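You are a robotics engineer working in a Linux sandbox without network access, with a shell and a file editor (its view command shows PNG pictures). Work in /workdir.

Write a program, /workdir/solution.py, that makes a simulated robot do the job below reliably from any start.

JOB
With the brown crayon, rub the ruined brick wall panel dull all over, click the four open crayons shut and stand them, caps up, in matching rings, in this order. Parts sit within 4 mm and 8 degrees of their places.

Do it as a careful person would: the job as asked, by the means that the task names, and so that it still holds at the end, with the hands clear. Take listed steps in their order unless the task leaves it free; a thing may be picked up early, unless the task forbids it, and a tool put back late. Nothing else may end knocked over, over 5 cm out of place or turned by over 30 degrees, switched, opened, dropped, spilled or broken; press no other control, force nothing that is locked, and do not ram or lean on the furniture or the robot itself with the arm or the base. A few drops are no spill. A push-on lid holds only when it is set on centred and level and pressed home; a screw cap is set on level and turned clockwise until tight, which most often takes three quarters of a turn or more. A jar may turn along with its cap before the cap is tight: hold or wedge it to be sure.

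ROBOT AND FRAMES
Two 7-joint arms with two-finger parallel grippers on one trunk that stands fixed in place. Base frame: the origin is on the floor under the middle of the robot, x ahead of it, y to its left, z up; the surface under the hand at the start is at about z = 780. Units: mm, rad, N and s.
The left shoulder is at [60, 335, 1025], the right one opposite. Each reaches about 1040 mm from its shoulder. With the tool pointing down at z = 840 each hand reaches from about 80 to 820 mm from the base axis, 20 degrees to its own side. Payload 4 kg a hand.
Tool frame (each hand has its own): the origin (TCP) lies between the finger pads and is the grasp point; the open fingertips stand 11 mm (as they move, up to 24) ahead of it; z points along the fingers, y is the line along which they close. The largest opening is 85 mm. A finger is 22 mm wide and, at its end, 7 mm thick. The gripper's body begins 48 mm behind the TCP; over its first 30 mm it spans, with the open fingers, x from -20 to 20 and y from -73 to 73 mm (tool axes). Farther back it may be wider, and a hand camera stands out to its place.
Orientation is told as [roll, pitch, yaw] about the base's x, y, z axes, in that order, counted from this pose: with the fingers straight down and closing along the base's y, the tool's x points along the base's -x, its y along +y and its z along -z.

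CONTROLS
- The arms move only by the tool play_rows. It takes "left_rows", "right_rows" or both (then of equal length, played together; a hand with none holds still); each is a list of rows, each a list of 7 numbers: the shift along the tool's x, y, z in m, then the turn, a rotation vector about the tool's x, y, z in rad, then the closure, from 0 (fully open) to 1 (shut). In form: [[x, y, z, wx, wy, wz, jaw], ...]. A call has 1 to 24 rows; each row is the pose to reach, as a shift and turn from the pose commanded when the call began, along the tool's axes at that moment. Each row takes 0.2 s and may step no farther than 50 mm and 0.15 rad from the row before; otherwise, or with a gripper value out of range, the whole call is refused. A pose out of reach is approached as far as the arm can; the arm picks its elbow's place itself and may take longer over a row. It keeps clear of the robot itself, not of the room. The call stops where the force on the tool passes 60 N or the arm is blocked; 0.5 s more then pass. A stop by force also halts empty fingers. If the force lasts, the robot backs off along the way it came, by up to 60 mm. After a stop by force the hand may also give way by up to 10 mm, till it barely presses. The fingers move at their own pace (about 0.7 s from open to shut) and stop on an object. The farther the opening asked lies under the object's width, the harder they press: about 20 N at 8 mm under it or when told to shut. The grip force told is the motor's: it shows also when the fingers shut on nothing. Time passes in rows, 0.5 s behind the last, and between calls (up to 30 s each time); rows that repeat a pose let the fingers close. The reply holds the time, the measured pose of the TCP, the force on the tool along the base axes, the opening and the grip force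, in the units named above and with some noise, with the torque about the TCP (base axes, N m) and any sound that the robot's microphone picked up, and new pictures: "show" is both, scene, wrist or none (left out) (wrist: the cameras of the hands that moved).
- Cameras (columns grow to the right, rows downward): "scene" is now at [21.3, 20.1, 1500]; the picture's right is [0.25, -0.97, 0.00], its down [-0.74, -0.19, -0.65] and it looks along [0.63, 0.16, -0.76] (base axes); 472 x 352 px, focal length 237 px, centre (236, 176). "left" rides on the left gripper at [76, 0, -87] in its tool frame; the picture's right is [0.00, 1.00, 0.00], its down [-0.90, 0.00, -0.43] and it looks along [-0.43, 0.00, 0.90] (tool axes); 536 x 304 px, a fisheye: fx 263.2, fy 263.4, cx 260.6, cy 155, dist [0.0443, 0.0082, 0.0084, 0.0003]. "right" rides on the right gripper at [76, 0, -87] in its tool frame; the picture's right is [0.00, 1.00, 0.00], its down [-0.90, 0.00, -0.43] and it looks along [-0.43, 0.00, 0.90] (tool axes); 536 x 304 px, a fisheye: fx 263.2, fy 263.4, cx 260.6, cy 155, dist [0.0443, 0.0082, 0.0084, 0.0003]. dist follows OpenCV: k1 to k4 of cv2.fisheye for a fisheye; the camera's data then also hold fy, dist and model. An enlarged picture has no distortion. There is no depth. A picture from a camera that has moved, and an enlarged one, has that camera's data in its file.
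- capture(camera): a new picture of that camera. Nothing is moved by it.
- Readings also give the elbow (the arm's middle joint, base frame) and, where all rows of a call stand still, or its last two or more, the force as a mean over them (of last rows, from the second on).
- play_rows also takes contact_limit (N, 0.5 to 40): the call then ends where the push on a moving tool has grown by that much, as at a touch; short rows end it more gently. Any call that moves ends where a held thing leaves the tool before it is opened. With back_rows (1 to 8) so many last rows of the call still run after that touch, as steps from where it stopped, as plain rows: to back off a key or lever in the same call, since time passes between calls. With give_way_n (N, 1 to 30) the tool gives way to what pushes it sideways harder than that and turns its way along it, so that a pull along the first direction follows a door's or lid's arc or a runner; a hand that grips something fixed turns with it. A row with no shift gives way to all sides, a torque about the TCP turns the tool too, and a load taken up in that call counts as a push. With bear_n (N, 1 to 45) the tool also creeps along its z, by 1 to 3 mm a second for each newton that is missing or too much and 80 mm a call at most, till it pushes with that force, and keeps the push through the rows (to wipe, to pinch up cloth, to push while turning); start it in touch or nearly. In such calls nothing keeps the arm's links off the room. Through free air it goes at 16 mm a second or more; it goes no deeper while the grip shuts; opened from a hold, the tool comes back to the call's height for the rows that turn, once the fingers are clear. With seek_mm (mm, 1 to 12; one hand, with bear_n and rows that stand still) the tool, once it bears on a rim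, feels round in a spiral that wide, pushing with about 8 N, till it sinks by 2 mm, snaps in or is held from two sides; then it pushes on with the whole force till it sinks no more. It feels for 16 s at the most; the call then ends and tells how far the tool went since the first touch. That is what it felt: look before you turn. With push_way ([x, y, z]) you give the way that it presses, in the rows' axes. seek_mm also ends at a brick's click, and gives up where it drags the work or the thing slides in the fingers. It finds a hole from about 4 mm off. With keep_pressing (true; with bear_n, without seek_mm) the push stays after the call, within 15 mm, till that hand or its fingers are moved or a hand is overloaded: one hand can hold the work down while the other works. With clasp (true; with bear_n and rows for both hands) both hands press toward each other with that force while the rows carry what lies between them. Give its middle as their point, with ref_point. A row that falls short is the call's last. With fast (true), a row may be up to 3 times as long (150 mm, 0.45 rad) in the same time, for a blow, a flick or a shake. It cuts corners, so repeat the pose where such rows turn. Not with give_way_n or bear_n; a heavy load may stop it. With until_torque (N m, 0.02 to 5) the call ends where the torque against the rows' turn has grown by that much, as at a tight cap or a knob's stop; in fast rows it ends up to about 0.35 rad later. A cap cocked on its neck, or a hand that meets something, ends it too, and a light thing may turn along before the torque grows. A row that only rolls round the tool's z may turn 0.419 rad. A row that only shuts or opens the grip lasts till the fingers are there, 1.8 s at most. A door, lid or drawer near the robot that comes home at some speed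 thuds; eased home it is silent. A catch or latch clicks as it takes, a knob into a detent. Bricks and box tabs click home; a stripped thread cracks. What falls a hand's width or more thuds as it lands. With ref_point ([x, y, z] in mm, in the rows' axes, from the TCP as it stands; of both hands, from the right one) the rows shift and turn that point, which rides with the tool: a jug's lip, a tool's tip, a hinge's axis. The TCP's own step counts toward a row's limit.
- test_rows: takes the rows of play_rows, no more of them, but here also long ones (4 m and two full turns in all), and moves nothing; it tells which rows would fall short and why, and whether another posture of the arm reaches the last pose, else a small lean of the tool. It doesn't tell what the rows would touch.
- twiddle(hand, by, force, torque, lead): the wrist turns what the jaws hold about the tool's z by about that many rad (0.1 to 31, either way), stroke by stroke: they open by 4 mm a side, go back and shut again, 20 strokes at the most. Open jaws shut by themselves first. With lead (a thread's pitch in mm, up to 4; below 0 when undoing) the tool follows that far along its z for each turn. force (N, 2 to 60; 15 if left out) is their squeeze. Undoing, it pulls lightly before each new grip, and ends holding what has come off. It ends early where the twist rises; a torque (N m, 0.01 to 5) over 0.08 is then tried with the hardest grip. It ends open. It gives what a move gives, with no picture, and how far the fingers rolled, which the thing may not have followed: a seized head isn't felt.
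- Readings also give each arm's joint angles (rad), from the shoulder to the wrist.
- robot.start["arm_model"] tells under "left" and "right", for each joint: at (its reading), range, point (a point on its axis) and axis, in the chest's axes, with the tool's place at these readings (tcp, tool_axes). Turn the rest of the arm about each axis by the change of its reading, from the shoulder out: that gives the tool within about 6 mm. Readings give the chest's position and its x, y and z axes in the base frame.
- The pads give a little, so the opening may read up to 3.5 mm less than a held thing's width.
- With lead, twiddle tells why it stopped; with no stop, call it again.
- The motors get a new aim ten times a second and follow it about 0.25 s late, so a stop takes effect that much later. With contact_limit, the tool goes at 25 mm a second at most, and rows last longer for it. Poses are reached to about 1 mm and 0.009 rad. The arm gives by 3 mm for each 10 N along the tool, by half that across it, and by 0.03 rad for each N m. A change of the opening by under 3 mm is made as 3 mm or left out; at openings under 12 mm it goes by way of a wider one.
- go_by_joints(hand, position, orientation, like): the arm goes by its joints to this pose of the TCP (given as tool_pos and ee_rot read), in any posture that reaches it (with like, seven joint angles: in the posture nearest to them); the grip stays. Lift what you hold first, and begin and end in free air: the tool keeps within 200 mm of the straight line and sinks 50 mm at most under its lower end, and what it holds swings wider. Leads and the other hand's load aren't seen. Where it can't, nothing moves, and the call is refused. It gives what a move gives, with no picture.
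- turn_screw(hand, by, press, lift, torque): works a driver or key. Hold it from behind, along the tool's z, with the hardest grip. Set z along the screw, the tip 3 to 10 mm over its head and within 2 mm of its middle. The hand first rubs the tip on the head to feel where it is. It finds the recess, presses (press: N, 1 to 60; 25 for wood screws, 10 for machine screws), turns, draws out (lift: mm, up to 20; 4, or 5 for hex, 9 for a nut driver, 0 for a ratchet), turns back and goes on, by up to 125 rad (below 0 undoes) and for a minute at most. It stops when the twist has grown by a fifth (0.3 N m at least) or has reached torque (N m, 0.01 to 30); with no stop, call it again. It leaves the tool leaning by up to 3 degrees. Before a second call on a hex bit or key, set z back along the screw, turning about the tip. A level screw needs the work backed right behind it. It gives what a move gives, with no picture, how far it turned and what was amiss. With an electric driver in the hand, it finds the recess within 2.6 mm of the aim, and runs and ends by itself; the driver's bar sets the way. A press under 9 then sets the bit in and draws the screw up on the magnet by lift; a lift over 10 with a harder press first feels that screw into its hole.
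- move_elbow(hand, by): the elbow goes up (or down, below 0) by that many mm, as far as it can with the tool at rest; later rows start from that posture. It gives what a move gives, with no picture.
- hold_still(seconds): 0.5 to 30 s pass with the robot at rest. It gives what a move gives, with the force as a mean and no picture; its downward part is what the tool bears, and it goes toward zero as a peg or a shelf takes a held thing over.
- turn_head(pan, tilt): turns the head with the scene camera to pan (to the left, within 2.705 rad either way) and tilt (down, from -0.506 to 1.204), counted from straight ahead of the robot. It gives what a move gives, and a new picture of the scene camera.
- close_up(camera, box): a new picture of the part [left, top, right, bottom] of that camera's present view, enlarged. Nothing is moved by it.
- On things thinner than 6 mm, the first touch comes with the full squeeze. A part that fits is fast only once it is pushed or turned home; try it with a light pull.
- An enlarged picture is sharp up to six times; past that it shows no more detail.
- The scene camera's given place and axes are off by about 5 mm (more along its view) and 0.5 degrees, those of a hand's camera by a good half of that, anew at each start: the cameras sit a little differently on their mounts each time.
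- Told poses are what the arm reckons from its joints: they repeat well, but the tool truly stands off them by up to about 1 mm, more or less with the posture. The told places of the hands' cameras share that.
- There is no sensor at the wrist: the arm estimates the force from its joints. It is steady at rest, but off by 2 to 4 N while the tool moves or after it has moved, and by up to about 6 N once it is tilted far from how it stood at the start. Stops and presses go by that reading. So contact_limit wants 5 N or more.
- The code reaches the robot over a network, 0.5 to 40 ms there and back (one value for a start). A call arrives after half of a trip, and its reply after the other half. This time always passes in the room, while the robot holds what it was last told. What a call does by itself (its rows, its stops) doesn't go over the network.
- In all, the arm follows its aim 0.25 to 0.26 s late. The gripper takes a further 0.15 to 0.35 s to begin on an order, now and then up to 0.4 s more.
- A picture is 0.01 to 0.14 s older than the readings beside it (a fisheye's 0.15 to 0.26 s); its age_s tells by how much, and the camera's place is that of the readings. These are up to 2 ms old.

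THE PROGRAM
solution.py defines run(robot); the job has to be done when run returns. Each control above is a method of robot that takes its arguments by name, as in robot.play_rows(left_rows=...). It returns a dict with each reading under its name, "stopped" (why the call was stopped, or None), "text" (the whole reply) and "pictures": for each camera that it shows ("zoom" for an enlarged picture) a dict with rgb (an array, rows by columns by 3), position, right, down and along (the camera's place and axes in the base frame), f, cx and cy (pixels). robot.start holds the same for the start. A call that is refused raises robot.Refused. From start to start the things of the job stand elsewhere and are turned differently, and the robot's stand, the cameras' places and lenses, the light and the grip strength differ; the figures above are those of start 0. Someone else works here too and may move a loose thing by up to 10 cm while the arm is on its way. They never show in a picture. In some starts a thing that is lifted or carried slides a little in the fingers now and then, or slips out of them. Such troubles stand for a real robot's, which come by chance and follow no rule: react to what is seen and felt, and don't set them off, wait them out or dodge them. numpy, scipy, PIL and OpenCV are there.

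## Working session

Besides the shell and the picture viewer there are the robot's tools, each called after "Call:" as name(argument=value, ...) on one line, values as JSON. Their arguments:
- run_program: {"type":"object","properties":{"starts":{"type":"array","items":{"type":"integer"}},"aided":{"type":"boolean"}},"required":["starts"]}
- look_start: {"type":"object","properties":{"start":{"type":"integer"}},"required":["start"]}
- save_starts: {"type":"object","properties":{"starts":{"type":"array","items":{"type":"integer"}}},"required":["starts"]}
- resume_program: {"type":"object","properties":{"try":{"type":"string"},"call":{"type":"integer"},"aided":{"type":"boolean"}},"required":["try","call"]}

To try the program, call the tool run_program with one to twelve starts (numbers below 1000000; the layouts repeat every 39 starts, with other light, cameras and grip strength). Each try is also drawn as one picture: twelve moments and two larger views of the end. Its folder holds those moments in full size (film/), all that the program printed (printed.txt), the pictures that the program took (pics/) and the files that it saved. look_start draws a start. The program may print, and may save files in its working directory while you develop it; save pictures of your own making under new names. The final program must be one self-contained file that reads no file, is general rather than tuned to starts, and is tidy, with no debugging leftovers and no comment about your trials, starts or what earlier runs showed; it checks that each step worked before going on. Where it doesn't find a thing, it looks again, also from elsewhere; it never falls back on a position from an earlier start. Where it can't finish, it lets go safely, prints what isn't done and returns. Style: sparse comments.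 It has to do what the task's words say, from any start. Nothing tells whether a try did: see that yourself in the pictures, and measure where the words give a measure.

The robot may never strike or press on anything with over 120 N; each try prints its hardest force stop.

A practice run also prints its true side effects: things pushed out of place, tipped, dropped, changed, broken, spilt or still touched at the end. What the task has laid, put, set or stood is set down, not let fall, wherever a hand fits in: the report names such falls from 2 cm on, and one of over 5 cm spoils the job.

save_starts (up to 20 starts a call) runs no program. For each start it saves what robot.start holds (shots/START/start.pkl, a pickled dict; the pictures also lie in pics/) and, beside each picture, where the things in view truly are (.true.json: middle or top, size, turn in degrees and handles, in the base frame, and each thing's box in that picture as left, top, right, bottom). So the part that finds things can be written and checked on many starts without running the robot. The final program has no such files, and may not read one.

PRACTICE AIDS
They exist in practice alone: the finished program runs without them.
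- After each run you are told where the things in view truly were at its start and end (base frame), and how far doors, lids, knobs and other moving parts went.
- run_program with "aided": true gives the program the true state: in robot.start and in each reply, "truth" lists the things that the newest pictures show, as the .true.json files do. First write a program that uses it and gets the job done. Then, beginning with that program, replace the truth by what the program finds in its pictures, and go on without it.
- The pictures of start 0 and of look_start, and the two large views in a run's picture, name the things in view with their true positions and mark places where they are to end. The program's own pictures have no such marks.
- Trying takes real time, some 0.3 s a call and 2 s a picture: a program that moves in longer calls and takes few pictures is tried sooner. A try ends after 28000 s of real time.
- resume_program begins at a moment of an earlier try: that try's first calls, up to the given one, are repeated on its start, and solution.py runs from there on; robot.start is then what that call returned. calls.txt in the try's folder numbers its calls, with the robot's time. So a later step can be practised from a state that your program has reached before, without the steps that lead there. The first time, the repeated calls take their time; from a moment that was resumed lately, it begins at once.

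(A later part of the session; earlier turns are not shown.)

```bash
cd /workdir && sed -n 1,330p src/e_job.py
```

```text
# ---------------------------------------------------------------- the job

@dataclass
class Grip:
    """Take a rod at its place s, with that end (1: tip, -1: knob) ahead and the hand slanted or rolled."""
    s: float
    slant: float = 0.0
    ahead: int = 1
    roll: float = 0.0

    def pose(self, rod, hand):
        outward = bearing(rod.centre - hand.shoulder)
        if rod.upright:
            axis = np.array([0.64, 0.0, 0.768])
            held = replace(rod, centre=14.0 * UP + 8.2 * axis, axis=axis)
            return held.hand_pose(0.0, rod.centre, rod.axis, level(outward + hand.side * (1.2 + self.roll)))
        sin, cos = math.sin(self.slant), math.cos(self.slant)
        lowest = np.array([-11.0 if self.slant else 0.0, 0.0, FINGERTIP])
        axis = self.ahead * np.array([cos, 0.0, sin])
        held = replace(rod, centre=lowest + 6.0 * np.array([sin, 0.0, -cos]) - self.s * axis, axis=axis)
        across = np.cross(UP, rod.axis)
        across *= np.sign(across @ level(outward))
        return held.hand_pose(0.0, rod.centre, rod.axis, math.tan(self.roll) * across - UP)


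RUBBING_GRIP = Grip(17.0, math.radians(45))
CAPPING_GRIP = Grip(8.0)
CAP_GRIP = Grip(-8.0)
STANDING_GRIP = Grip(14.0, math.radians(45), -1)
MOVING_GRIPS = [Grip(0.0, 0.0, ahead, roll) for roll in (0.0, 0.1, 0.17, 0.24, 0.32, 0.42) for ahead in (1, -1)]
MEETING = np.array([400.0, -70.0, 835.0])
LOOKOUTS = ((590, 150), (670, 200), (590, 20), (500, 130), (400, 110), (560, 320), (330, 260))
SIZES = {'panel': 115, 'stand': 80, 'crayon': 95, 'cap': 45}
SURE, LIKELY = 0.6, 0.42
RUBBING_FORCE = 3.5


def around(point, reach):
    return point[0] - reach, point[0] + reach, point[1] - reach, point[1] + reach


def circle(point, radius):
    return ring_outline([point], radius)[0]


class Job:
    def __init__(self, robot):
        self.robot, self.readings = robot, robot.start
        self.left, self.right = self.hands = Hand(self, 'left'), Hand(self, 'right')
        self.places, self.doubted = {}, set()
        self.table_views, self.blocked, self.mistakes = [], [], []
        self.strokes = {hand: 0 for hand in self.hands}
        self.rubbed, self.shut, self.stood = set(), set(), set()
        self.clicked = self.unsettled = False

    def call(self, control, **arguments):
        try:
            reply = getattr(self.robot, control)(**arguments)
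        except self.robot.Refused as refusal:
            raise Trouble(f'{control} was refused: {refusal}') from None
        if 'left_tool_pos' in reply:
            self.readings = reply
        for sound in re.findall('snap|click|pop', str(reply.get('heard'))):
            self.clicked = sound != 'pop'
        return reply

    def other(self, hand):
        return self.left if hand is self.right else self.right

    def rods(self):
        return [thing for thing in self.places.values() if isinstance(thing, Rod)]

    def lose(self, rod):
        self.places[rod.name] = replace(rod, centre=flat(rod.centre) + MAT * UP, axis=level(bearing(rod.axis)))
        self.doubted.add(rod.name)

    def check_holds(self):
        for hand in self.hands:
            if hand.held and hand.gap < 9:
                rod, hand.held = hand.rod, None
                self.lose(rod)
                raise Trouble(f'the {rod.name} slipped out of the fingers')

    def obstacles(self, target=None):
        """Upright cylinders (place, radius, top) around the things."""
        found = [(point, RADIUS, point[2] + (0.0 if rod.upright else RADIUS))
                 for rod in self.rods() if rod is not target for point in rod.points(7)]
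        stand = self.places.get('stand')
        if stand:
            found += [(ring, 34.0, STAND_TOP) for ring in stand.rings.values()]
            found += [(stand.rings[colour], RADIUS, STAND_TOP + 100) for colour in self.stood]
        return found

    # ------------------------------------------------------------ finding things

    def find(self, name, view, area):
        """Candidates for the thing in this view, the best first, each with its score."""
        if name in ('panel', 'stand'):
            found = (find_panel if name == 'panel' else find_stand)(view, area)
        else:
            colour, part = name.split()
            odds = {'cap': 1.0} if part == 'cap' else {'shut': 1.0, 'open': 0.72} if colour in self.shut else {'open': 1.0}
            found = [(score * odds[kind], rod) for kind in odds
                     for score, rod in find_rods(view, area, colour, kind, self.places.get('panel')) if not self.taken(rod)]
        wrong = [point for mistaken, point in self.mistakes if mistaken == name]
        return sorted((t for t in found if t[0] > SURE or all(apart(t[1].centre, point) > 15 for point in wrong)),
                      key=lambda t: -t[0])

    def taken(self, rod):
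        """Whether that place is filled by the stand or, for a cap, by its crayon."""
        stand, crayon = self.places.get('stand'), self.places.get(rod.colour + ' crayon')
        if stand and apart(rod.centre[:2], stand.centre[:2]) < 55:
            return True
        return rod.kind == 'cap' and crayon and crayon.name not in self.doubted and rod.distance(crayon) < 8

    def look_down(self, hand, x, y):
        self.other(hand).rest()
        p = np.array([x, y, 1070.0])
        R = pointing_down(hand.side * max(0.0, hand.side * bearing(p - hand.shoulder) + 0.3))
        hand.jaw = 0.0
        hand.travel(p, R)
        hand.move(hand.pos)
        return hand.view()

    def judge(self, name, hand, point):
        """The best candidate in an enlarged view of that place."""
        size = SIZES[name.split()[-1]]
        return next(iter(self.find(name, hand.view(circle(point, size), 0), around(point, size))), (0.0, None))

    def spot(self, name, hand, wide):
        """Take candidates from a wide view and judge each in an enlarged one. Returns the best."""
        hint = self.places.get(name) or self.places.get('panel')
        found = [(score - (0.001 * max(0.0, apart(thing.centre, hint.centre) - 220) if hint else 0), thing.centre)
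                 for score, thing in self.find(name, wide, BENCH)]
        tried, best = [], (0.0, None)
        for score, point in sorted(found, key=lambda t: -t[0]):
            steep = angle_between(wide.eye - point, UP) < 0.72
            if score > 0.3 and steep and len(tried) < 3 and best[0] < SURE and all(apart(point, p) > 30 for p in tried):
                tried.append(point)
                best = max(best, self.judge(name, hand, point), key=lambda t: t[0])
        return best

    def note(self, name, thing):
        self.places[name] = thing
        self.doubted.discard(name)
        self.mistakes = [(other, point) for other, point in self.mistakes if other != name or apart(point, thing.centre) > 15]
        if isinstance(thing, Rod) and thing.kind == 'open' and thing.colour in self.shut:
            self.shut.remove(thing.colour)

    def unknown(self, names):
        return [name for name in names if name not in self.places or name in self.doubted]

    def search(self, names):
        """Look from one high viewpoint after another until these things are found."""
        lookouts = [(hand, x, y * hand.side) for x, y in LOOKOUTS for hand in self.hands if not hand.held]
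        if names[0] in self.places:
            lookouts.sort(key=lambda t: apart(t[1:], self.places[names[0]].centre[:2]))
        best = dict.fromkeys(names, (0.0, None))
        for count, (hand, x, y) in enumerate(lookouts, 1):
            if not self.unknown(names):
                return
            wide = self.look_down(hand, x, y)
            for name in self.unknown(names):
                best[name] = score, thing = max(best[name], self.spot(name, hand, wide), key=lambda t: t[0])
                if score > (SURE if count < len(lookouts) else LIKELY):
                    self.note(name, thing)

    def where(self, name):
        self.search([name])
        if self.unknown([name]):
            raise Trouble(f'the {name} is not to be seen')
        return self.places[name]

    def look_again(self, hand, name):
        """A near look at a thing from where the hand is. Tells whether it has kept its place."""
        old = self.places[name]
        score, new = self.judge(name, hand, old.centre)
        if score > LIKELY and apart(new.centre, old.centre) < 12:
            self.note(name, new)
            return not isinstance(new, Rod) or (new.axis @ old.axis > 0.96 and new.kind == old.kind)
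        self.mistakes.append((name, old.centre))
        if score < SURE:
            score, new = self.spot(name, hand, hand.view())
        if score > SURE:
            self.note(name, new)
        else:
            self.doubted.add(name)
        return False

    def survey(self):
        for hand in self.hands:
            self.other(hand).rest()
            hand.calibrate()
            view = self.look_down(hand, 400, 110 * hand.side)
            hand.gains = white_gains(view)
            self.table_views.append(view)
        self.search(['stand', 'panel'] + [f'{colour} {part}' for part in ('crayon', 'cap') for colour in COLOURS])
        self.where('stand')

    # ------------------------------------------------------------ taking and laying down

    def over(self, hand, rod, grip):
        """Where to look at the rod from before taking it; a standing cap shows best from above."""
        R = grip.pose(rod, hand)[1]
        return hand.hover(rod.points().mean(0), pointing_down(yaw_and_lean(R)[0]) if rod.upright else R)

    def first_grip(self, hand, rod, grips):
        def poses(grip):
            p, R = grip.pose(rod, hand)
            return [self.over(hand, rod, grip), (p, R), (p - 6 * UP, R)]

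        self.other(hand).rest()
        return hand.choose(grips, poses, 30, rod)

    def take(self, hand, name, grips):
        """Pick the thing up with the first of these grips that is in reach; False if none is."""
        for _ in range(4):
            rod = self.where(name)
            grip = self.first_grip(hand, rod, grips)
            if not grip:
                return False
            hand.jaw = 0.0
            hand.travel(*self.over(hand, rod, grip))
            hand.move(hand.pos)
            if self.look_again(hand, name):
                self.close_on(hand, self.places[name], grip)
                return True
        raise Trouble(f'the {name} does not lie still')

    def close_on(self, hand, rod, grip):
        p, R = grip.pose(rod, hand)
        back = -30 * R[:, 2] if rod.upright else 20 * UP
        hand.set_gap(36 if rod.upright else 30)
        if rod.upright:
            hand.move(p + back + 35 * UP, R)
        hand.move(p + back, R)
        hand.settle(p + back, R, 1.0)
        if rod.upright:
            hand.feel(p, R)
        else:
            hand.feel(p - 9 * UP, R)
            if grip.roll:
                hand.set_gap(20)
                hand.feel(p - 9 * UP, R)
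            hand.move(hand.pos + 1.0 * UP)
        if apart(hand.pos, p) < 10:
            hand.set_gap(0)
        if not 11 < hand.gap < 18:
            self.mistakes.append((rod.name, rod.centre))
            hand.set_gap(max(hand.gap, 30))
            hand.move(hand.pos + 2 * back)
            raise Trouble(f'the fingers did not get round the {rod.name}')
        p, R = hand.pose
        held = rod.carried(R.T, -R.T @ p)
        hand.held = replace(held, centre=held.centre * [1, 0, 1], axis=unit(held.axis * [1, 0, 1]))
        del self.places[rod.name]
        hand.move(p + 25 * UP, step=12.0)

    def free_place(self, rod, wish, axis):
        """The nearest place to wish on bare table, with room for the fingers."""
        along, across = np.meshgrid(np.arange(rod.span[0] - 12, rod.span[1] + 13, 4), np.arange(-28, 29, 4))
        patch = along.reshape(-1, 1) * axis + across.reshape(-1, 1) * np.cross(UP, axis)
        grid = itertools.product(range(330, 431, 10), range(-300, 371, 10))
        for x, y in sorted(grid, key=lambda t: math.hypot(2 * (t[0] - wish[0]), t[1] - wish[1])):
            place = replace(rod, centre=np.array([x, y, TABLE + RADIUS]), axis=axis)
            if (all(place.distance(other) > 44 for other in self.rods() + self.blocked)
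                    and any(view.bare(patch + [x, y, TABLE]) for view in self.table_views)):
                return place
        raise Trouble('there is no free place on the table')

    def lay(self, hand, taker):
        """Lay what the hand holds on the table, at a place and heading that suit the hand that takes it next."""
        wish, heading = (370, 50 if taker is self.left else -130), math.pi
        if hand.held.kind == 'shut':
            wish, heading = (370, 240 if hand is self.left else 50), math.pi / 4
        self.other(hand).rest()
        for change in (0.0, 0.6, -0.6, 1.3, -1.3, math.pi):
            place = self.free_place(hand.held, wish, level(heading + change))
            p, R = hand.held.hand_pose(0.0, place.centre, place.axis, -UP)
            if hand.reaches((p + 28 * UP, R), (p - 8 * UP, R)):
                break
        hand.travel(p + 28 * UP, R)
        with suppress(Trouble):
            hand.inspect()
        p, R = hand.held.hand_pose(0.0, place.centre, place.axis, -UP)
        p[2] = max(p[2], TABLE + FINGERTIP * -R[2, 2] + 11 * abs(R[2, 0]))
        hand.move(p + 12 * UP, R)
        touch = hand.feel(p - 14 * UP, R)
        if not touch['stopped'] or hand.pos[2] > p[2] + 9:
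            self.blocked.append(place)
            hand.move(p + 30 * UP)
            raise Trouble(f'the {place.name} did not come to lie on the table')
        hand.move(hand.pos + 0.8 * UP)
        self.places[place.name], hand.held = place, None
        hand.set_gap(20)
        hand.set_gap(34)
        hand.move(hand.pos + 45 * UP)

    def grips_like(self, grip, rod):
        return [replace(grip, roll=roll) for roll in ((0.0, -0.4, 0.4, -0.85) if rod.upright else (0.0,))]

    def bring_within_reach(self, hand, name, grip):
        """If the hand cannot take the thing like that, have either hand lay it in front of the robot."""
        rod = self.where(name)
        if self.first_grip(hand, rod, self.grips_like(grip, rod)):
            return
        for helper in sorted(self.hands, key=lambda h: apart(h.shoulder, rod.centre)):
            if not helper.held and self.take(helper, name, MOVING_GRIPS):
                self.lay(helper, hand)
                return
        raise Trouble(f'the {name} is out of reach')

    def fetch(self, hand, name, grip):
        for _ in range(3):
            self.bring_within_reach(hand, name, grip)
            if self.take(hand, name, self.grips_like(grip, self.places[name])):
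                return
        raise Trouble(f'the {name} is out of reach')

    # ------------------------------------------------------------ rubbing

    def hold_panel(self, hand):
        """Press the shut fingers on this hand's end of the panel."""
        def pose(option):
            v, heading, lean = option
            panel = self.places['panel']
            fingers = math.sin(lean) * level(panel.angle - math.pi / 2 - hand.side * heading) - math.cos(lean) * UP
            R = frame(np.cross(np.cross(fingers, UP), fingers), fingers)
```

```bash
cd /workdir && sed -n 331,620p src/e_job.py
```

```text
            return panel.at(hand.side * (panel.half[0] - 12), v) - R @ [-11, 0, FINGERTIP], R

        for _ in range(5):
            panel = self.where('panel')
            self.other(hand).rest()
            hand.jaw = 0.0
            options = list(itertools.product((0.0, -30.0, 30.0), (1.35, 1.05, 0.75, 1.65), (0.8, 0.65)))
            option = hand.choose(options, lambda option: [hand.hover(panel.centre, pose(option)[1], 250), pose(option)], 0)
            if not option:
                raise Trouble('there is no room to hold the panel')
            hand.travel(*hand.hover(panel.centre, pose(option)[1], 250))
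            hand.move(hand.pos)
            if not self.look_again(hand, 'panel'):
                continue
            p, R = pose(option)
            hand.set_gap(0)
            hand.travel(p + 14 * UP, R)
            if hand.feel(p - 10 * UP, R)['stopped'] and abs(hand.pos[2] - p[2]) < 4.5:
                hand.bear([hand.pose] * 5, 15.0, keep_pressing=True)
                if self.panel_stays(hand):
                    return
            hand.lift(45)
        raise Trouble('the panel could not be held down')

    def panel_stays(self, holder):
        old = self.places['panel']
        score, new = fit_panel(holder.view(), old)
        if score > 0.35:
            self.places['panel'] = new
        return score > 0.35 and apart(new.centre, old.centre) < 8

    def lanes(self, hand, skew):
        """Zigzag strokes over this hand's half of the panel, as (u, v) points: away from the robot and back."""
        length, width = (half - 4.5 for half in self.places['panel'].half)
        us = np.linspace(length, -4.0, 17)
        rise = math.tan(skew) * (us - us.mean())
        vs = np.linspace(-1, 1, 21) * (width + abs(rise[0]))
        vs = np.r_[vs, vs[::-1], vs[0]]
        return [list(zip(hand.side * us[::way], np.clip(np.linspace(a, b, len(us)) + rise[::way], -width, width)))
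                for a, b, way in zip(vs, vs[1:], itertools.cycle((1, -1)))]

    def rub(self, hand):
        """Rub slowly, lest the wax be pushed in, and the way the fingers close, lest the crayon turn between them."""
        def pose(u, v, skew, lift=0.0):
            panel = self.places['panel']
            fingers = level(panel.angle - math.pi / 2 - hand.side * skew)
            return hand.held.hand_pose(hand.held.span[1], panel.at(u, v) + lift * UP, -UP, fingers)

        holder = self.other(hand)
        self.fetch(hand, 'brown crayon', RUBBING_GRIP)
        self.hold_panel(holder)
        length, width = self.places['panel'].half
        corners = list(itertools.product((hand.side * length, 0.0), (-width, width)))
        skew = hand.choose((0.3, 0.45, 0.6, 0.15, 0.8), lambda skew: [pose(*corner, skew) for corner in corners])
        if not skew:
            raise Trouble('the panel is out of reach')
        lanes = self.lanes(hand, skew)
        hand.travel(*pose(*lanes[self.strokes[hand]][0], skew, 28))
        force = float(np.clip(RUBBING_FORCE + hand.idle_force(), 1.0, 8.0))
        while self.strokes[hand] < len(lanes):
            batch = lanes[self.strokes[hand]:self.strokes[hand] + 14]
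            self.check_wax(hand)
            hand.move(*pose(*batch[0][0], skew, 6))
            if not hand.feel(*pose(*batch[0][0], skew, -24))['stopped']:
                raise Trouble('the crayon did not meet the panel')
            for lane in batch:
                height = hand.pos[2]
                hand.bear([(flat(p) + height * UP, R) for p, R in (pose(u, v, skew) for u, v in lane)], force)
                if abs(hand.pos[2] - height) > 4:
                    raise Trouble('the crayon gave way on the panel')
            hand.lift(20)
            if not self.panel_stays(holder):
                raise Trouble('the panel has moved')
            self.strokes[hand] += len(batch)
        self.rubbed.add(hand)
        holder.lift(45)
        self.lay(hand, self.left)

    def check_wax(self, hand):
        """The picture of this grip is dark: it shows a slip, but is no better a measure than the grip itself."""
        score, seen = fit_held(hand.held, *hand.pose, [hand.view(hand.rod.points(), 22)])
        if score > 0.5 and apart(seen.points()[1], hand.held.points()[1]) > 7:
            hand.held = seen
            raise Trouble('the brown crayon has shifted in the fingers')

    # ------------------------------------------------------------ capping

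    def meeting_pose(self, hand, distance):
        """Crayon and cap face each other along y, their ends that far from the meeting point."""
        roll = math.radians(50 if hand is self.left else -20)
        return hand.held.hand_pose(hand.held.span[1], MEETING + hand.side * distance * Y, -hand.side * Y,
                                   -UP * math.cos(roll) - X * math.sin(roll))

    def inspect_both(self, search):
        crayon, cap = self.left.rod, self.right.rod
        points = np.vstack([crayon.at(np.array([15.0, crayon.span[1]])), cap.at(np.array([0.0, CAP_HALF]))])
        views = [hand.view(points, 16 if search else 12) for hand in self.hands]
        self.left.inspect(views, search)
        self.right.inspect(views[::-1], search)

    def cap_pose(self, s):
        """The right hand's pose that has the cap's mouth at place s of the crayon."""
        crayon = self.left.rod
        return self.right.held.hand_pose(CAP_HALF, crayon.at(s), -crayon.axis, self.right.rot[:, 2])

    def mouth(self):
        crayon = self.left.rod
        return (self.right.rod.at(CAP_HALF) - crayon.centre) @ crayon.axis

    def cap(self, colour):
        left, right = self.hands
        self.bring_within_reach(left, colour + ' crayon', CAPPING_GRIP)
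        self.fetch(right, colour + ' cap', CAP_GRIP)
        self.fetch(left, colour + ' crayon', CAPPING_GRIP)
        tip = left.held.span[1]
        left.travel(*self.meeting_pose(left, 0))
        right.travel(*self.meeting_pose(right, 70))
        right.move(*self.meeting_pose(right, 30))
        for hand in self.hands:
            hand.inspect()
        if (PAD_MIDDLE - left.held.centre) @ left.held.axis > 20 or (PAD_MIDDLE - right.held.centre) @ right.held.axis > 8:
            raise Trouble('too little of the crayon or cap stands out of the fingers')
        left.move(*self.meeting_pose(left, 0))
        for _ in range(3):
            self.line_up(tip)
            if self.push_cap_home():
                break
            for _ in range(2):
                right.move(*self.cap_pose(tip + 11), 8.0)
        else:
            raise Trouble(f'the {colour} cap did not click')
        self.shut.add(colour)
        left.held, right.held = replace(left.held, kind='shut'), None
        right.set_gap(20)
        right.set_gap(34)
        right.move(right.pos - 25 * right.rot[:, 2] - 20 * Y + 25 * UP)
        self.lay(left, left)

    def line_up(self, tip):
        """Bring the cap's mouth before the wax, until both cameras see it in line."""
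        for k in range(4):
            self.right.settle(*self.cap_pose(tip + (6 if k else 11)))
            self.inspect_both(k == 0)
            if k and apart(self.right.pos, self.cap_pose(self.mouth())[0]) < 1.2:
                break
        self.right.settle(*self.cap_pose(tip + 3), 0.3)

    def push_cap_home(self):
        right, self.clicked = self.right, False
        for s in (46.0, SHOULDER - 2):
            if right.feel(*self.cap_pose(s), 6.0)['stopped']:
                break
        for limit in (13.0, 19.0):
            if not self.clicked and self.mouth() < SHOULDER + 9:
                right.feel(right.pos + 2.2 * limit * right.rod.axis, right.rot, limit)
        return self.clicked

    # ------------------------------------------------------------ standing

    def watch(self, ring):
        """Have the right hand look at the ring from the side, across the left hand's line of sight."""
        def pose(option):
            heading, lean = option
            R = turn(0.45 * X - lean * Y) @ pointing_down(0.0)
            return ring + 200 * UP - 245 * level(heading) - R @ CAMERA, R

        hand = self.right
        hand.jaw = 0.8
        option = hand.choose([(1.25, 0.1), (1.15, 0.25), (1.0, 0.4), (0.9, 0.55)], lambda option: [pose(option)])
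        if not option:
            raise Trouble('the stand is out of reach')
        hand.travel(*pose(option))
        hand.move(hand.pos)

    def see_ring(self, colour, views):
        rings = self.places['stand'].rings
        scores, points = zip(*(fit_ring(view, rings[colour], colour) for view in views))
        if min(scores) < 0.5:
            self.doubted.add('stand')
            raise Trouble(f'the {colour} ring is not where it was')
        rings[colour] = cross_sights(views, points) if len(views) > 1 else points[0]
        return rings[colour]

    def lower_crayon(self, p, R):
        """From the pose p, R at the ring's mouth down to its floor. A crayon caught half way is stirred free."""
        hand = self.left
        hand.settle(p + 3 * UP, R)
        for _ in range(4):
            hand.feel(p - 52 * UP, R)
            depth = p[2] - hand.pos[2]
            if not 6 < depth < 30:
                return depth >= 30
            free = p + (3 - depth) * UP
            hand.play([(q, R) for q in [free, *circle(free, 2.0)[::3], free, free]])
        return False

    def stand_up(self, colour):
        def pose(lift, fingers):
            return hand.held.hand_pose(KNOB_END, ring + lift * UP, UP, fingers)

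        hand = self.left
        ring = self.where('stand').rings[colour]
        self.fetch(hand, colour + ' crayon', STANDING_GRIP)
        if colour not in self.shut:
            raise Trouble(f'the {colour} crayon has lost its cap')
        ways = [level(a) for a in (0.1, 0.35, -0.15)]
        fingers = next((way for way in ways if hand.reaches(pose(25, way), pose(-45, way))), None)
        if fingers is None:
            raise Trouble('the stand is out of reach')
        self.watch(ring)
        ring = self.see_ring(colour, [self.right.view(circle(ring, 18), 14)])
        hand.travel(*pose(24, fingers))
        for aside in (0.0, -1.5, 1.5):
            for k in range(4):
                points = np.vstack([circle(ring, 18), hand.rod.at(np.array([KNOB_END, 10.0]))])
                views = [h.view(points, 14) for h in self.hands]
                ring = self.see_ring(colour, views)
                hand.inspect(views, k == 0)
                if k and apart(hand.pos[:2], pose(0, fingers)[0][:2]) < 2:
                    break
                hand.settle(*pose(14, fingers))
            p, R = pose(0, fingers)
            if self.lower_crayon(p + aside * Y, R):
                break
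            hand.move(flat(hand.pos) + (p[2] + 20) * UP)
        else:
            raise Trouble(f'the {colour} crayon did not go into its ring')
        hand.move(hand.pos + 0.8 * UP)
        crayon, hand.held = hand.rod, None
        self.stood.add(colour)
        hand.set_gap(19)
        hand.set_gap(28)
        hand.move(hand.pos - 50 * hand.rot[:, 2] - 30 * fingers, step=12.0)
        if standing_likeness(self.right.view(crayon.at(np.array([-20.0, 75.0])), 20), crayon) < 0.3:
            self.stood.remove(colour)
            self.lose(crayon)
            raise Trouble(f'the {colour} crayon does not stand in its ring')

    # ------------------------------------------------------------ the whole

    def let_go(self):
        """Back both hands off and lay down whatever they hold."""
        if self.left.held and self.right.held and self.left.rod.distance(self.right.rod) < 12:
            self.right.move(self.right.pos - 45 * self.right.rod.axis, step=8.0)
        for hand in self.hands:
            hand.lift(35)
        for hand in self.hands:
            if hand.held:
                self.lay(hand, hand)

    def to_do(self):
        """The steps that are left, in their order; the far rings are filled first."""
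        stand = self.places.get('stand')
        far_first = sorted(COLOURS, key=lambda c: -stand.rings[c] @ level(0.1)) if stand else COLOURS
        return ([('finding the things', self.survey)] * (not stand)
                + [(f'rubbing the {h.name} half of the panel', partial(self.rub, h))
                   for h in (self.right, self.left) if h not in self.rubbed]
                + [(f'capping the {c} crayon', partial(self.cap, c)) for c in COLOURS if c not in self.shut]
                + [(f'standing the {c} crayon', partial(self.stand_up, c)) for c in far_first if c not in self.stood])

    def try_to(self, step):
        try:
            if self.unsettled:
                self.let_go()
            self.unsettled = False
            for hand in self.hands:
                hand.unwind()
            step()
        except Trouble as trouble:
            self.unsettled = True
            print(f'Trouble: {trouble}.')

    def work(self):
        tries = Counter()
        while self.to_do():
            what, step = self.to_do()[0]
            tries[what, sum(self.strokes.values())] += 1
            if max(tries.values()) > 6:
                break
            self.try_to(step)
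        for hand in self.hands * 2:
            self.try_to(hand.rest)
        left = [what for what, _ in self.to_do()]
        print('Not done: ' + ', '.join(left) + '.' if left else 'Done.')


def run(robot):
    Job(robot).work()
```

```bash
cd /workdir && cat dev/log.py tools/lib.py tools/evr.py tools/res.sh tools/ed.py; ls runs; ls runs/* | tail -30
```

```text
# ================= development logging
import pickle, sys, time, traceback
np.set_printoptions(precision=1, suppress=True, linewidth=200)
LOG = []
TRUE = {}; FRESH = {}
NAMES = {'panel': 'ruined brick wall panel', 'stand': 'crayon stand'}
def tname(n): return NAMES.get(n, n.replace(' cap', ' crayon cap'))
_print = print
DEV = open('dev.txt', 'w')
def print(*a, **k):
    _print(*a, file=DEV, flush=True)
    if re.match('Trouble|Done|Not done', str(a[0])): _print(*a)
def say(job, *a): print(f"[{job.ncall} {job.readings['clock']:.0f}s]", *a)
_call = Job.call
def call(self, control, **kw):
    self.ncall = getattr(self, 'ncall', 0) + 1
    if control == 'go_by_joints': self.q0 = np.array(self.readings[kw['hand'] + '_joint angles'])
    if self.readings['clock'] > 2600 or COUNT['look'] > 26 or COUNT['trouble'] > 9: raise SystemExit('dev budget')
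    r = _call(self, control, **kw)
    for t in r.get('truth') or []: TRUE[t['name']] = t; FRESH[t['name']] = self.ncall
    if control == 'go_by_joints': say(self, 'joints', kw['hand'], self.q0, '->', np.array(r[kw['hand'] + '_joint angles']))
    if r.get('heard'): say(self, 'heard', r['heard'])
    if r.get('stopped') and 'contact_limit' not in kw: say(self, 'STOP', r['stopped'])
    if control == 'test_rows' and 'every row is in reach' not in r['text'].lower(): say(self, 'noreach', r['text'][:150].replace('\n', ' '))
    return r
Job.call = call
COUNT = Counter()
_play = Hand.play
def play(self, poses, **k):
    try: return _play(self, poses, **k)
    except Trouble as t:
        if 'get there' in str(t) and not k: say(self.job, 'SHORT', self.name, 'at', self.pos, 'for', poses[-1][0], 'q', self.reading('joint angles'), [f.name for f in traceback.extract_stack()[-7:-1]])
        raise
Hand.play = play
def rod_err(rod, R=np.eye(3)):
    t = TRUE.get(tname(rod.name))
    if not t: return ''
    k = TRUE.get(rod.colour + ' crayon twist knob') if rod.kind != 'cap' else None
    return f"err {R.T @ (rod.centre - t['centre'])}" + (f" axerr {R.T @ (rod.axis - k['axis']) * 57}" if k else f" tilt {t['tilt']}/{math.degrees(math.acos(abs(rod.axis[2]))):.0f} yaw {t['yaw']}")
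def wrap(cls, name, after=None, before=None):
    f = getattr(cls, name)
    def g(self, *a, **k):
        if before: before(self, *a, **k)
        r = f(self, *a, **k)
        if after: after(self, r, *a, **k)
        return r
    setattr(cls, name, g)
def thing_err(job, name, hand):
    th = job.places.get(name); t = TRUE.get(tname(name))
    if th is None or name in job.doubted: return 'NOT FOUND'
    if isinstance(th, Rod): return f"{th.centre} {'UP' if th.upright else round(math.degrees(bearing(th.axis)))} " + rod_err(th, hand.rot)
    return f"{th.centre} " + (f"{math.degrees(th.angle):.1f}" if name == 'panel' else '') + (f" err {(th.centre - t['centre'])[:2]}" if t else '')
wrap(Job, 'note', lambda j, r, name, th: say(j, 'note', name, getattr(th, 'kind', ''), thing_err(j, name, j.left)) if sys._getframe(2).f_code.co_name == 'search' else None)
wrap(Job, 'look_down', before=lambda *a: COUNT.update(['look']))
wrap(Job, 'let_go', before=lambda *a: COUNT.update(['trouble']))
wrap(Job, 'push_cap_home', before=lambda j: say(j, '  q', j.left.reading('joint angles'), j.right.reading('joint angles')))
wrap(Job, 'check_wax', before=lambda j, h: say(j, '  q', j.left.reading('joint angles'), j.right.reading('joint angles')))
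wrap(Job, 'watch', lambda j, r, ring: say(j, '  q', j.left.reading('joint angles'), j.right.reading('joint angles')))
SCORES = []
wrap(Job, 'judge', lambda j, r, name, hand, p: SCORES.append(f'{r[0]:.2f}'))
def scores():
    s = ' '.join(SCORES[-4:]); SCORES.clear(); return 'sc ' + s
wrap(Job, 'look_again', before=lambda *a: SCORES.clear())
wrap(Job, 'look_again', lambda j, r, hand, name: say(j, 'look', hand.name, name, r, scores(), thing_err(j, name, hand)))
wrap(Job, 'panel_stays', lambda j, r, hand: say(j, 'stays', r, thing_err(j, 'panel', hand)))
wrap(Job, 'close_on', lambda j, r, hand, rod, grip: say(j, 'took', hand.name, rod.name, 'roll', grip.roll, 'gap', hand.gap, hand.reading('gripper_force'), hand.held.centre, hand.held.axis * 10, 'q', hand.reading('joint angles')))
wrap(Hand, 'calibrate', lambda h, r: say(h.job, 'calib', h.name, h.camera_shift, 'q', h.reading('joint angles')))
wrap(Hand, 'feel', lambda h, r, p, R, *a: say(h.job, '  feel', h.name, bool(r['stopped']), 'short', h.pos - p, 'z', round(h.pos[2], 1), 'F', h.before, h.reading('ft_force'), f"mouth {h.job.mouth():.1f} FL {h.job.left.reading('ft_force')}" if h.job.left.held and h.job.right.held else ''))
BEAR = []
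wrap(Hand, 'bear', lambda h, r, poses, f, **k: BEAR.append(f"{h.pos[2]:.1f}/{h.reading('ft_force')[2]:.0f}"))
def flush(h, *a):
    if BEAR: say(h.job, '  bear', ' '.join(BEAR)); BEAR.clear()
wrap(Hand, 'lift', before=flush)
wrap(Hand, 'idle_force', lambda h, r: say(h.job, 'idle', r))
def pre(h, *a): h.before = h.reading('ft_force')
wrap(Hand, 'feel', before=pre)
for n in ('rub', 'cap', 'stand_up', 'let_go', 'lay'):
    wrap(Job, n, before=lambda j, *a, n=n: say(j, '==', n, getattr(a[0], 'name', a[0]) if a else ''))
def vkey(v):
    return ({k: x for k, x in v.data.items() if k != 'rgb'}, int(np.asarray(v.data['rgb'])[::16, ::16].astype(int).sum()), v.eye,
            v.rgb.sum((0, 1), dtype=float) * 255 / np.asarray(v.data['rgb'], float).sum((0, 1)))
_find_rods = find_rods
def find_rods(view, area, colour, kind, panel=None):
    r = _find_rods(view, area, colour, kind, panel)
    n = tname(Rod(colour, kind, X, X).name)
    LOG.append(('find', vkey(view), area, colour, kind, panel and panel.__dict__, TRUE.get(n) if FRESH.get(n, -9) >= JOB.ncall - 8 else None, JOB.ncall))
    return r
_fit_held = fit_held
CHEAT = False
def true_held(held, p, R):
    t = TRUE.get(tname(held.name))
    if not t or FRESH.get(t['name'], -9) < JOB.ncall - 1: return None
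    ax = R @ held.axis
    k = TRUE.get(held.colour + ' crayon twist knob') if held.kind != 'cap' else None
    if k and FRESH[k['name']] >= JOB.ncall - 1: a = np.array(k['axis'], float)
    else:
        ti, ya = math.radians(t['tilt']), math.radians(t['yaw'])
        cands = [s * (math.sin(ti) * level(ya + q * math.pi / 2) + math.cos(ti) * UP) for s in (1, -1) for q in range(4)]
        a = max(cands, key=lambda c: c @ ax)
        if held.kind != 'cap' and abs(a @ ax) < 0.9: a = ax
        if held.kind == 'cap' or not k: a = flat(unit(flat(ax))) * math.sqrt(1 - a[2] ** 2) + a[2] * UP
    return replace(held, centre=np.array(t['centre'], float), axis=unit(a)).carried(R.T, -R.T @ p)
def diff(a, b):
    """slide, sink at the pads, lateral, tilt, swing"""
    sink = np.cross(b.axis, Y); s = (PAD_MIDDLE - b.centre) @ b.axis
    d = a.at(s) - b.at(s)
    return np.array([d @ b.axis, d @ sink, d[1], 57.3 * (a.axis - b.axis) @ sink, 57.3 * (a.axis - b.axis)[1]])
def fit_held(held, p, R, views, search=True):
    score, new = _fit_held(held, p, R, views, search)
    true = true_held(held, p, R)
    note = f"prior-true {diff(held, true)} fit-true {diff(new, true)}" if true else f"fit-prior {diff(new, held)}"
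    if KEEP: LOG.append(('held', held.__dict__, p, R, [vkey(v) for v in views], search, true and true.__dict__, JOB.ncall))
    if CHEAT and true and (score < 0.3 or np.abs(diff(new, true) / [2.5, 2, 2, 2.5, 2.5]).max() > 1):
        note += ' CHEAT'; new = true; s0 = score; score = 1.0; note += f' {s0:.2f}'
    say(JOB, f"   held {held.name} n{len(views)} sc {score:.2f}", note, (TRUE.get('brown crayon stick') or {}).get('now', '') if held.colour == 'brown' else '')
    return score, new
_fit_ring = fit_ring
def fit_ring(views, centre, colour):
    score, new = _fit_ring(views, centre, colour)
    T = TRUE.get('crayon stand')
    LOG.append(('ring', [vkey(v) for v in views], centre, colour, T, JOB.ncall))
    err = ''
    if T:
        rings = [np.array(T['centre']) + 35.36 * level(math.radians(T['yaw'] + 45 + 90 * k)) for k in range(4)]
        err = min((new - r for r in rings), key=np.linalg.norm)[:2]
    print(f"   ring {colour} n{len(views)} sc {score:.2f} {new[:2]} d {(new - centre)[:2]} err {err}")
    return score, new
_standing = standing_likeness
def standing_likeness(view, crayon):
    s = _standing(view, crayon); print(f'   standing {crayon.colour} {s:.2f}', rod_err(crayon)); return s
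KEEP = True
RESUME = None
def enc(t): return t and (type(t).__name__, t.__dict__)
def dec(t): return t and globals()[t[0]](**t[1])
def checkpoint(j):
    st = dict(places={k: enc(v) for k, v in j.places.items()}, blocked=[enc(b) for b in j.blocked],
              views=[(v.data, v.eye) for v in j.table_views],
              hands=[dict(jaw=h.jaw, lens=h.lens, camera_shift=h.camera_shift, gains=h.gains) for h in j.hands], held=[enc(h.held) for h in j.hands],
              strokes=[j.strokes[h] for h in j.hands], rubbed=[h.name for h in j.rubbed], plain={k: getattr(j, k) for k in ('doubted', 'shut', 'stood', 'ncall', 'mistakes')})
    pickle.dump(st, open(f'ck_{j.ncall}.pkl', 'wb'))
def restore(robot, f):
    st = pickle.load(open(f, 'rb'))
    robot.start['pictures'] = dict(left=None, right=None)
    j = Job(robot)
    j.places = {k: dec(v) for k, v in st['places'].items()}; j.blocked = [dec(b) for b in st['blocked']]
    j.table_views = [View(d, e - np.array(d['position'])) for d, e in st['views']]
    for h, d, held, n in zip(j.hands, st['hands'], st['held'], st['strokes']):
        h.__dict__.update(d); h.held = dec(held); j.strokes[h] = n
    j.rubbed = {h for h in j.hands if h.name in st['rubbed']}; j.__dict__.update(st['plain'])
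    return j
for n in ('rub', 'cap', 'stand_up'):
    wrap(Job, n, before=lambda j, *a: checkpoint(j))
def tweak(job): pass
def run(robot):
    global JOB
    if RESUME: JOB = restore(robot, RESUME)
    else: JOB = Job(robot); JOB.ncall = 0
    try:
        tweak(JOB)
        JOB.work()
    except (Exception, SystemExit):
        traceback.print_exc(file=__import__('sys').stdout, limit=-3)
    say(JOB, 'END', [h.name for h in JOB.rubbed], JOB.shut, JOB.stood)
    if KEEP: pickle.dump(LOG, open('log.pkl', 'wb'))
import sys,pickle,time,glob
sys.path[:0]=['/workdir/tools','/workdir/dev']
exec(''.join(open('/workdir/src/'+f).read() for f in ('a_geometry.py','b_vision.py','c_things.py')))
from util import loadpic, save
np.set_printoptions(precision=2,suppress=True,linewidth=170)
def held_logs(run):
    out=[]
    for e in pickle.load(open(f'/workdir/runs/{run}/log.pkl','rb')):
        if e[0]!='held': continue
        _,h,p,R,vs,search,T=e
        views=[]
        for data,eye,gl,gr in vs:
            v=View(data,eye-np.array(data['position']),1.0); views.append(v)
        out.append((Rod(**h),p,R,views,search,T))
    return out
def true_rod(rod,T):
    n=rod.name.replace(' cap',' crayon cap'); t=T.get(n)
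    if not t: return None
    k=T.get(rod.colour+' crayon twist knob')
    ax=np.array(k['axis'],float) if k and rod.kind!='cap' else rod.axis
    return replace(rod,centre=np.array(t['centre'],float),axis=unit(ax))
def draw(view,pts,img,col,sc=1):
    for u,v in view.pixel(pts): cv2.circle(img,(int(round((u+.5)*sc-.5)),int(round((v+.5)*sc-.5))),1,col,-1)
_IDX={}
def getview(run,key):
    data,chk,eye,gains=key
    if run not in _IDX:
        _IDX[run]={int(cv2.imread(f)[::16,::16].astype(int).sum()):f for f in glob.glob(f'/workdir/runs/{run}/pics/*.png')}
    f=_IDX[run][chk]
    v=View(dict(data,rgb=cv2.imread(f)[:,:,::-1].copy()),eye-np.array(data['position']),gains); v.file=f
    return v
def logs(run,kind): return [e[1:] for e in pickle.load(open(f'/workdir/runs/{run}/log.pkl','rb')) if e[0]==kind]
exec(open('/workdir/tools/lib.py').read())
ns={}; exec(''.join(open(f).read() for f in ('/workdir/src/a_geometry.py','/workdir/src/b_vision.py','/tmp/c_old.py')),ns)
old_ring=ns['fit_ring']
from multiprocessing import Pool
def one(run):
    out=[]
    L=pickle.load(open(f'/workdir/runs/{run}/log.pkl','rb'))
    for a,b in zip(L,L[1:]):
        if a[0]=='ring' and len(a[1])==2 and b[0]=='held' and b[6] and a[4]:
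            _,keys,centre,colour,T,n=a; _,h,p,R,_,search,true,_=b
            rings=[np.array(T['centre'])+35.36*level(math.radians(T['yaw']+45+90*k)) for k in range(4)]
            tr=min(rings,key=lambda r:apart(r[:2],centre[:2])); tk=Rod(**true).carried(R,p).at(KNOB_END)
            res=[]
            for new in (0,1):
                views=[getview(run,k) for k in keys]
                if new:
                    sc,pts=zip(*(fit_ring(v,centre,colour) for v in views)); z=[v.eye[2] for v in views]; ring=cross_sights(views,pts); s=min(sc); dz=np.array([v.eye[2] for v in views])-z
                else: s,ring=old_ring(views,centre,colour)
                hs,held=fit_held(Rod(**h),p,R,views,search)
                k=held.carried(R,p)
                res+=[s,hs,*((k.at(KNOB_END)-ring)-(tk-tr))[:2],57.3*angle_between(held.axis,true['axis'])]
            out.append((run,n,colour,search,*res,*dz))
    return out
runs=sorted(d.split('/')[-1] for d in glob.glob('/workdir/runs/030_*')+glob.glob('/workdir/runs/026_*'))
with Pool(2) as P: out=sum(P.map(one,runs),[])
A=np.array([o[4:] for o in out]); S=np.array([o[3] for o in out])
for name,m in (('search',S),('refine',~S)):
  for k in (0,5): print(name,k,m.sum(),'min ring',A[m,k].min().round(2),'min held',A[m,k+1].min().round(2),'mean',A[m,k+2:k+4].mean(0),'sd',A[m,k+2:k+4].std(0),'max',np.hypot(*A[m,k+2:k+4].T).max().round(1),'ang',A[m,k+4].mean().round(1),A[m,k+4].max().round(1))
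print('dz',A[:,10:].mean(0),A[:,10:].std(0))
for o in out:
    if max(np.hypot(*o[6:8]),np.hypot(*o[11:13]))>2.3 or min(o[4],o[9],o[5],o[10])<0.6: print(*o[:4],np.round(o[4:],1))
#!/bin/bash
# usage: res.sh run call [extra]
echo "RESUME = '/workdir/runs/$1/ck_$2.pkl'" > /tmp/res.py; r=$1; shift; shift
/workdir/build.sh dev/log.py /tmp/res.py "$@"
A,B,C,D,J=['/workdir/src/'+f for f in ('a_geometry.py','b_vision.py','c_things.py','d_hand.py','e_job.py')]
def sub(f,a,b):
    s=open(f).read(); assert s.count(a)==1,(f,s.count(a),a); open(f,'w').write(s.replace(a,b))
def between(f,a,b,new):
    """replace from a up to (not including) b; b None = end"""
    s=open(f).read(); assert s.count(a)==1,(f,s.count(a),a); i=s.index(a); j=s.index(b,i+1) if b else len(s)
    open(f,'w').write(s[:i]+new+s[j:])
003_start1
004_start0
005_start0
006_start0
007_start0
008_start0
009_start1
010_start1
011_start3
012_start3
013_start3
014_start3
015_start0
015_start17
015_start2
015_start20
015_start23
015_start33
015_start5
015_start8
016_start4
017_start4
018_start4
019_start4
020_start4
021_start4
022_start4
023_start4
024_start39
024_start41
024_start45
024_start46
025_start41
026_start48
026_start50
026_start52
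026_start54
026_start57
026_start59
026_start61
026_start63
027_start50
028_start50
029_start50
030_start100
030_start101
030_start102
030_start103
030_start104
030_start105
030_start106
030_start107
030_start108
030_start109
030_start50
030_start57
ck_619.pkl
ck_654.pkl
ck_693.pkl
dev.txt
film
film.png
log.pkl
pics
printed.txt
solution.py

runs/030_start57:
calls.txt
ck_164.pkl
ck_262.pkl
ck_326.pkl
ck_40.pkl
ck_417.pkl
ck_500.pkl
ck_586.pkl
ck_621.pkl
ck_658.pkl
ck_697.pkl
dev.txt
film
film.png
log.pkl
pics
printed.txt
solution.py
```

```bash
cd /workdir && grep -n -B14 -A8 "Trouble" runs/030_start103/dev.txt | cut -c1-230; echo ------; grep -n -B10 -A6 "Trouble" runs/030_start105/dev.txt | cut -c1-230
```

```text
47-[171 405s] idle -0.95
48-[171 405s]   q [ 0.4  0.7  0.   1.8  0.8 -0.2  2.4] [-0.3  1.  -0.5  1.5 -0.8  0.4  1.8]
49-[172 405s]    held brown crayon n1 sc 0.93 prior-true [-2.2 -2.3  0.3  4.  -0. ] fit-true [-1.3 -1.4  0.8  2.  -0.2] 27.7
50-[174 407s]   feel left True short [ 0.8 -0.2 25.2] z 857.0 F [-0.9 -0.4 -0.8] [ 0.3 -0.3 -2. ] 
51-[188 462s]   bear 818.0/15 857.0/2 857.0/3 857.0/3 856.7/2 856.7/2 856.8/4 856.8/2 856.7/4 856.6/3 856.6/2 856.9/3 856.5/4 856.6/3 856.6/1
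52-[190 463s] stays True [714.7 -44.7 793. ] 76.2 err [-0.3 -0.7]
53-[190 463s]   q [ 0.1  0.9 -0.4  1.5  1.1  0.1  2.4] [-0.3  1.  -0.5  1.5 -0.8  0.4  1.8]
54-[191 463s]    held brown crayon n1 sc 0.86 prior-true [-0.8 -1.4  0.7  8.6  0.2] fit-true [-1.5 -1.5  1.   7.8  0.1] 27.7
55-[193 466s]   feel left True short [ 0.4 -0.4 24.3] z 856.1 F [ 0.7 -0.1  0.2] [ 1.7  0.  -1.8] 
56-[207 520s]   bear 855.9/4 855.6/3 855.7/1 855.1/2 853.9/4 853.7/2 853.5/2 853.2/1 852.6/1 852.2/3 851.8/2 852.0/1 851.9/2 851.6/3
57-[209 522s] stays True [715.  -44.7 793. ] 76.1 err [-0.  -0.7]
58-[209 522s]   q [ 0.1  0.9 -0.5  1.5  1.5  0.2  2. ] [-0.3  1.  -0.5  1.5 -0.8  0.4  1.8]
59-[210 522s]    held brown crayon n1 sc 0.91 prior-true [-0.5 -0.6  1.2 25.9  0.4] fit-true [-2.5 -2.6  1.1 20.5  1.2] 27.7
60-[212 525s]   feel left True short [-0.1  0.5 19.3] z 851.1 F [-1.3 -2.2  0.1] [ 1.  -0.6 -0.9] 
61:Trouble: the crayon gave way on the panel.
62-[221 560s] == let_go 
63-[221 560s]   bear 850.8/3 850.7/-0 850.7/2 849.6/0 850.1/3 849.9/2 848.0/-0 846.4/2 841.9/0
64-[223 562s] == lay left
65-[228 576s]    held brown crayon n1 sc 0.97 prior-true [-0.2  0.5  0.5 21.1 -0. ] fit-true [-1.1 -0.7  0.9 14.2 -0.4] 27.7
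66-[230 578s]   feel left True short [ 0.1  0.1 13.9] z 805.8 F [-0.5 -0.5  0.2] [-0.8 -1.1  1.5] 
67-[234 583s] == rub left
68-[239 588s] look left brown crayon True sc 0.86 [368.7  49.1 787.5] 180 err [-0.1  0.1 -0.8] axerr [ 0.  0. -0.]
69-[243 595s]   feel left True short [ 0.5 -0.   7.4] z 804.3 F [ 1.8  0.4 -1.7] [-0.1  0.2 -1.6] 
------
42-[127 283s]   feel right True short [-0.7  0.3 23.5] z 855.2 F [ 0.9 -3.4  0. ] [ 0.2 -4.4 -0.1] 
43-[141 338s]   bear 854.9/2 855.2/3 855.3/1 855.1/3 855.2/2 855.2/2 855.1/3 855.1/3 855.1/2 855.2/2 855.1/4 855.3/2 855.1/3 855.0/2
44-[143 339s] stays True [663.3 -46.9 793. ] 76.1 err [-0.7 -1.9]
45-[144 340s] == lay right
46-[149 354s]    held brown crayon n1 sc 0.99 prior-true [ 0.6 -0.3  0.8  5.6  0.5] fit-true [ 0.4 -0.6  1.2  4.4 -0. ] 27.9
47-[151 358s]   feel right True short [-0.   0.1 13.9] z 805.4 F [-0.6  0.7  2.4] [-0.2  2.3  3.2] 
48-[157 378s] joints right [ 0.7  0.9  0.3  0.9  2.5 -2.  -0.6] -> [-0.2  0.1 -0.1  1.7  0.   1.4  2.2]
49-[157 378s] == rub left
50-[162 384s] look left brown crayon True sc 0.87 [369.8  49.8 787.5] 180 err [ 0.5 -0.2 -0.2] axerr [-0.   0.4 -0. ]
51-[166 391s]   feel left True short [-0.6  0.1 24.2] z 821.1 F [ 3.4  2.3 -1.7] [ 4.2  3.5 -0.9] 
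52:Trouble: the fingers did not get round the brown crayon.
53-[169 394s] == let_go 
54-[171 396s] == rub left
55-[176 401s] look left brown crayon True sc 0.87 [369.9  49.9 787.5] 180 err [ 0.4 -0.1 -0.3] axerr [-0.   0.4 -0. ]
56-[180 407s]   feel left True short [-0.2 -0.  25.1] z 822.0 F [4.8 3.5 1.1] [ 1.7  3.  -0.4] 
57:Trouble: the fingers did not get round the brown crayon.
58-[183 410s] == let_go 
59-[185 412s] == rub left
60-[190 418s] look left brown crayon True sc 0.87 [369.7  49.7 787.5] 180 err [ 0.6 -0.3 -0.1] axerr [-0.   0.4  0. ]
61-[195 426s]   feel left True short [-0.2  0.   7.5] z 804.4 F [0.  3.  0.4] [0.9 3.6 0.4] 
62-[198 429s] took left brown crayon roll 0.0 gap 14.3 25.8 [-18.8  -0.    7.1] [ 7.1 -0.   7. ] q [ 0.2  1.1 -0.6  1.3  0.   1.5  2.4]
63-[203 440s] look right panel True sc 0.97 [663.5 -44.8 793. ] 76.0 err [-0.5  0.2]
```

```bash
cd /workdir && for r in runs/030_*; do echo $r; grep "held brown crayon n1" $r/dev.txt | head -12 | awk -F'prior-true' '{split($2,a,"]"); gsub(/\[/,"",a[1]); split(a[1],b," "); split($2,c,"fit-true"); gsub(/[\[\]]/,"",c[2]); split(c[2],d," "); printf "%s(%s) ", b[4], d[4]}'; echo; grep "took.*brown crayon" $r/dev.txt | head -3 | awk '{printf "%s/%s ", $10,$11}'; echo; done
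```

```text
runs/030_start100
-0.(-2.5) 0.3(1.1) 0.3(1.6) 0.6(1.3) -0.1(-2.1) -0.1(-1.4) -0.1(-1.5) -0.2(-0.2) -0.2(0.6) 0.4(2.2) 
14.4/41.6 14.4/41.9 14.0/41.9 
runs/030_start101
-0.1(-1.8) 0.1(-2.5) 0.4(-0.7) 0.1(1.) 0.1(-1.8) 0.9(-1.7) 1.2(-0.3) 1.1(2.1) -0.1(1.1) -0.(1.5) 
14.3/38.8 14.3/38.5 13.9/39.0 
runs/030_start102
0.1(-2.4) -0.1(-1.5) 1.2(-0.1) 3.1(0.9) 5.4(3.8) -0.(-2.5) 0.5(-2.2) 0.8(-2.) 0.5(1.) -0.1(1.1) -0.2(1.) 
14.3/23.6 14.3/23.5 14.3/23.9 
runs/030_start103
0.2(2.3) 0.9(-0.8) 0.5(-2.) 0.1(-1.6) 4.(2.) 8.6(7.8) 25.9(20.5) 21.1(14.2) 0.(-1.) -0.(-4.5) -0.2(0.5) -0.4(0.5) 
14.4/24.2 14.4/23.5 14.4/23.8 
runs/030_start104
-0.4(-0.4) 2.2(3.7) 4.8(5.1) 5.8(5.4) 0.1(-1.1) 0.2(1.9) -0.4(-1.4) -0.(-0.8) 0.4(-0.1) 2.(3.) -0.1(0.6) 0.9(0.9) 
14.5/39.3 14.5/38.8 14.5/39.0 
runs/030_start105
0.(1.4) 0.2(-2.2) 2.2(-0.) 4.7(3.3) 5.6(4.4) -0.1(-0.2) 0.6(-0.1) 0.(-0.8) 0.(1.8) 0.2(0.9) 0.2(1.) 
14.3/25.5 14.3/25.6 14.3/25.8 
runs/030_start106
0.1(-2.4) 1.5(0.4) 4.8(0.7) 5.2(0.4) 0.(-0.1) 0.4(0.5) 0.5(1.) 0.6(2.1) 0.1(1.2) -0.7(3.7) 
14.5/29.6 14.5/29.7 14.5/29.8 
runs/030_start107
0.(-1.8) 1.1(-0.4) 1.4(-0.6) 1.4(0.8) 0.2(-1.8) 0.3(-1.) 0.7(-0.4) 0.2(0.5) -0.2(0.3) -0.3(1.) 
14.3/25.9 14.3/26.3 14.0/26.1 
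runs/030_start108
0.(-1.8) 1.6(-0.6) 4.6(3.2) 5.8(4.8) 0.2(-2.3) 1.(1.) 1.4(-0.5) 1.(1.5) 0.1(0.7) -0.1(1.4) 
14.4/21.5 14.4/21.5 14.4/21.9 
runs/030_start109
3.2(-0.1) 4.9(3.7) 5.8(5.4) 9.7(6.8) 1.8(0.3) 2.1(0.9) 2.(1.) 2.8(-0.2) 0.2(1.2) -0.1(1.3) 
14.3/39.6 14.3/39.5 13.9/39.4 
runs/030_start50
-0.2(0.5) 0.(-1.4) 0.4(-2.) 0.6(-1.9) 0.7(0.7) -0.2(-1.7) 0.8(1.2) -0.1(-0.) 0.2(1.8) -0.1(0.7) 0.8(1.5) 
14.1/41.0 14.4/40.7 14.4/40.7 
runs/030_start57
-0.1(0.9) 0.(-1.8) 0.4(-2.1) 0.5(-0.4) 0.6(1.1) -0.2(-2.5) -0.1(-2.1) -0.3(-2.3) -0.(0.5) -0.1(0.4) -0.(1.) 
14.1/34.0 14.4/33.8 14.4/33.9 
```

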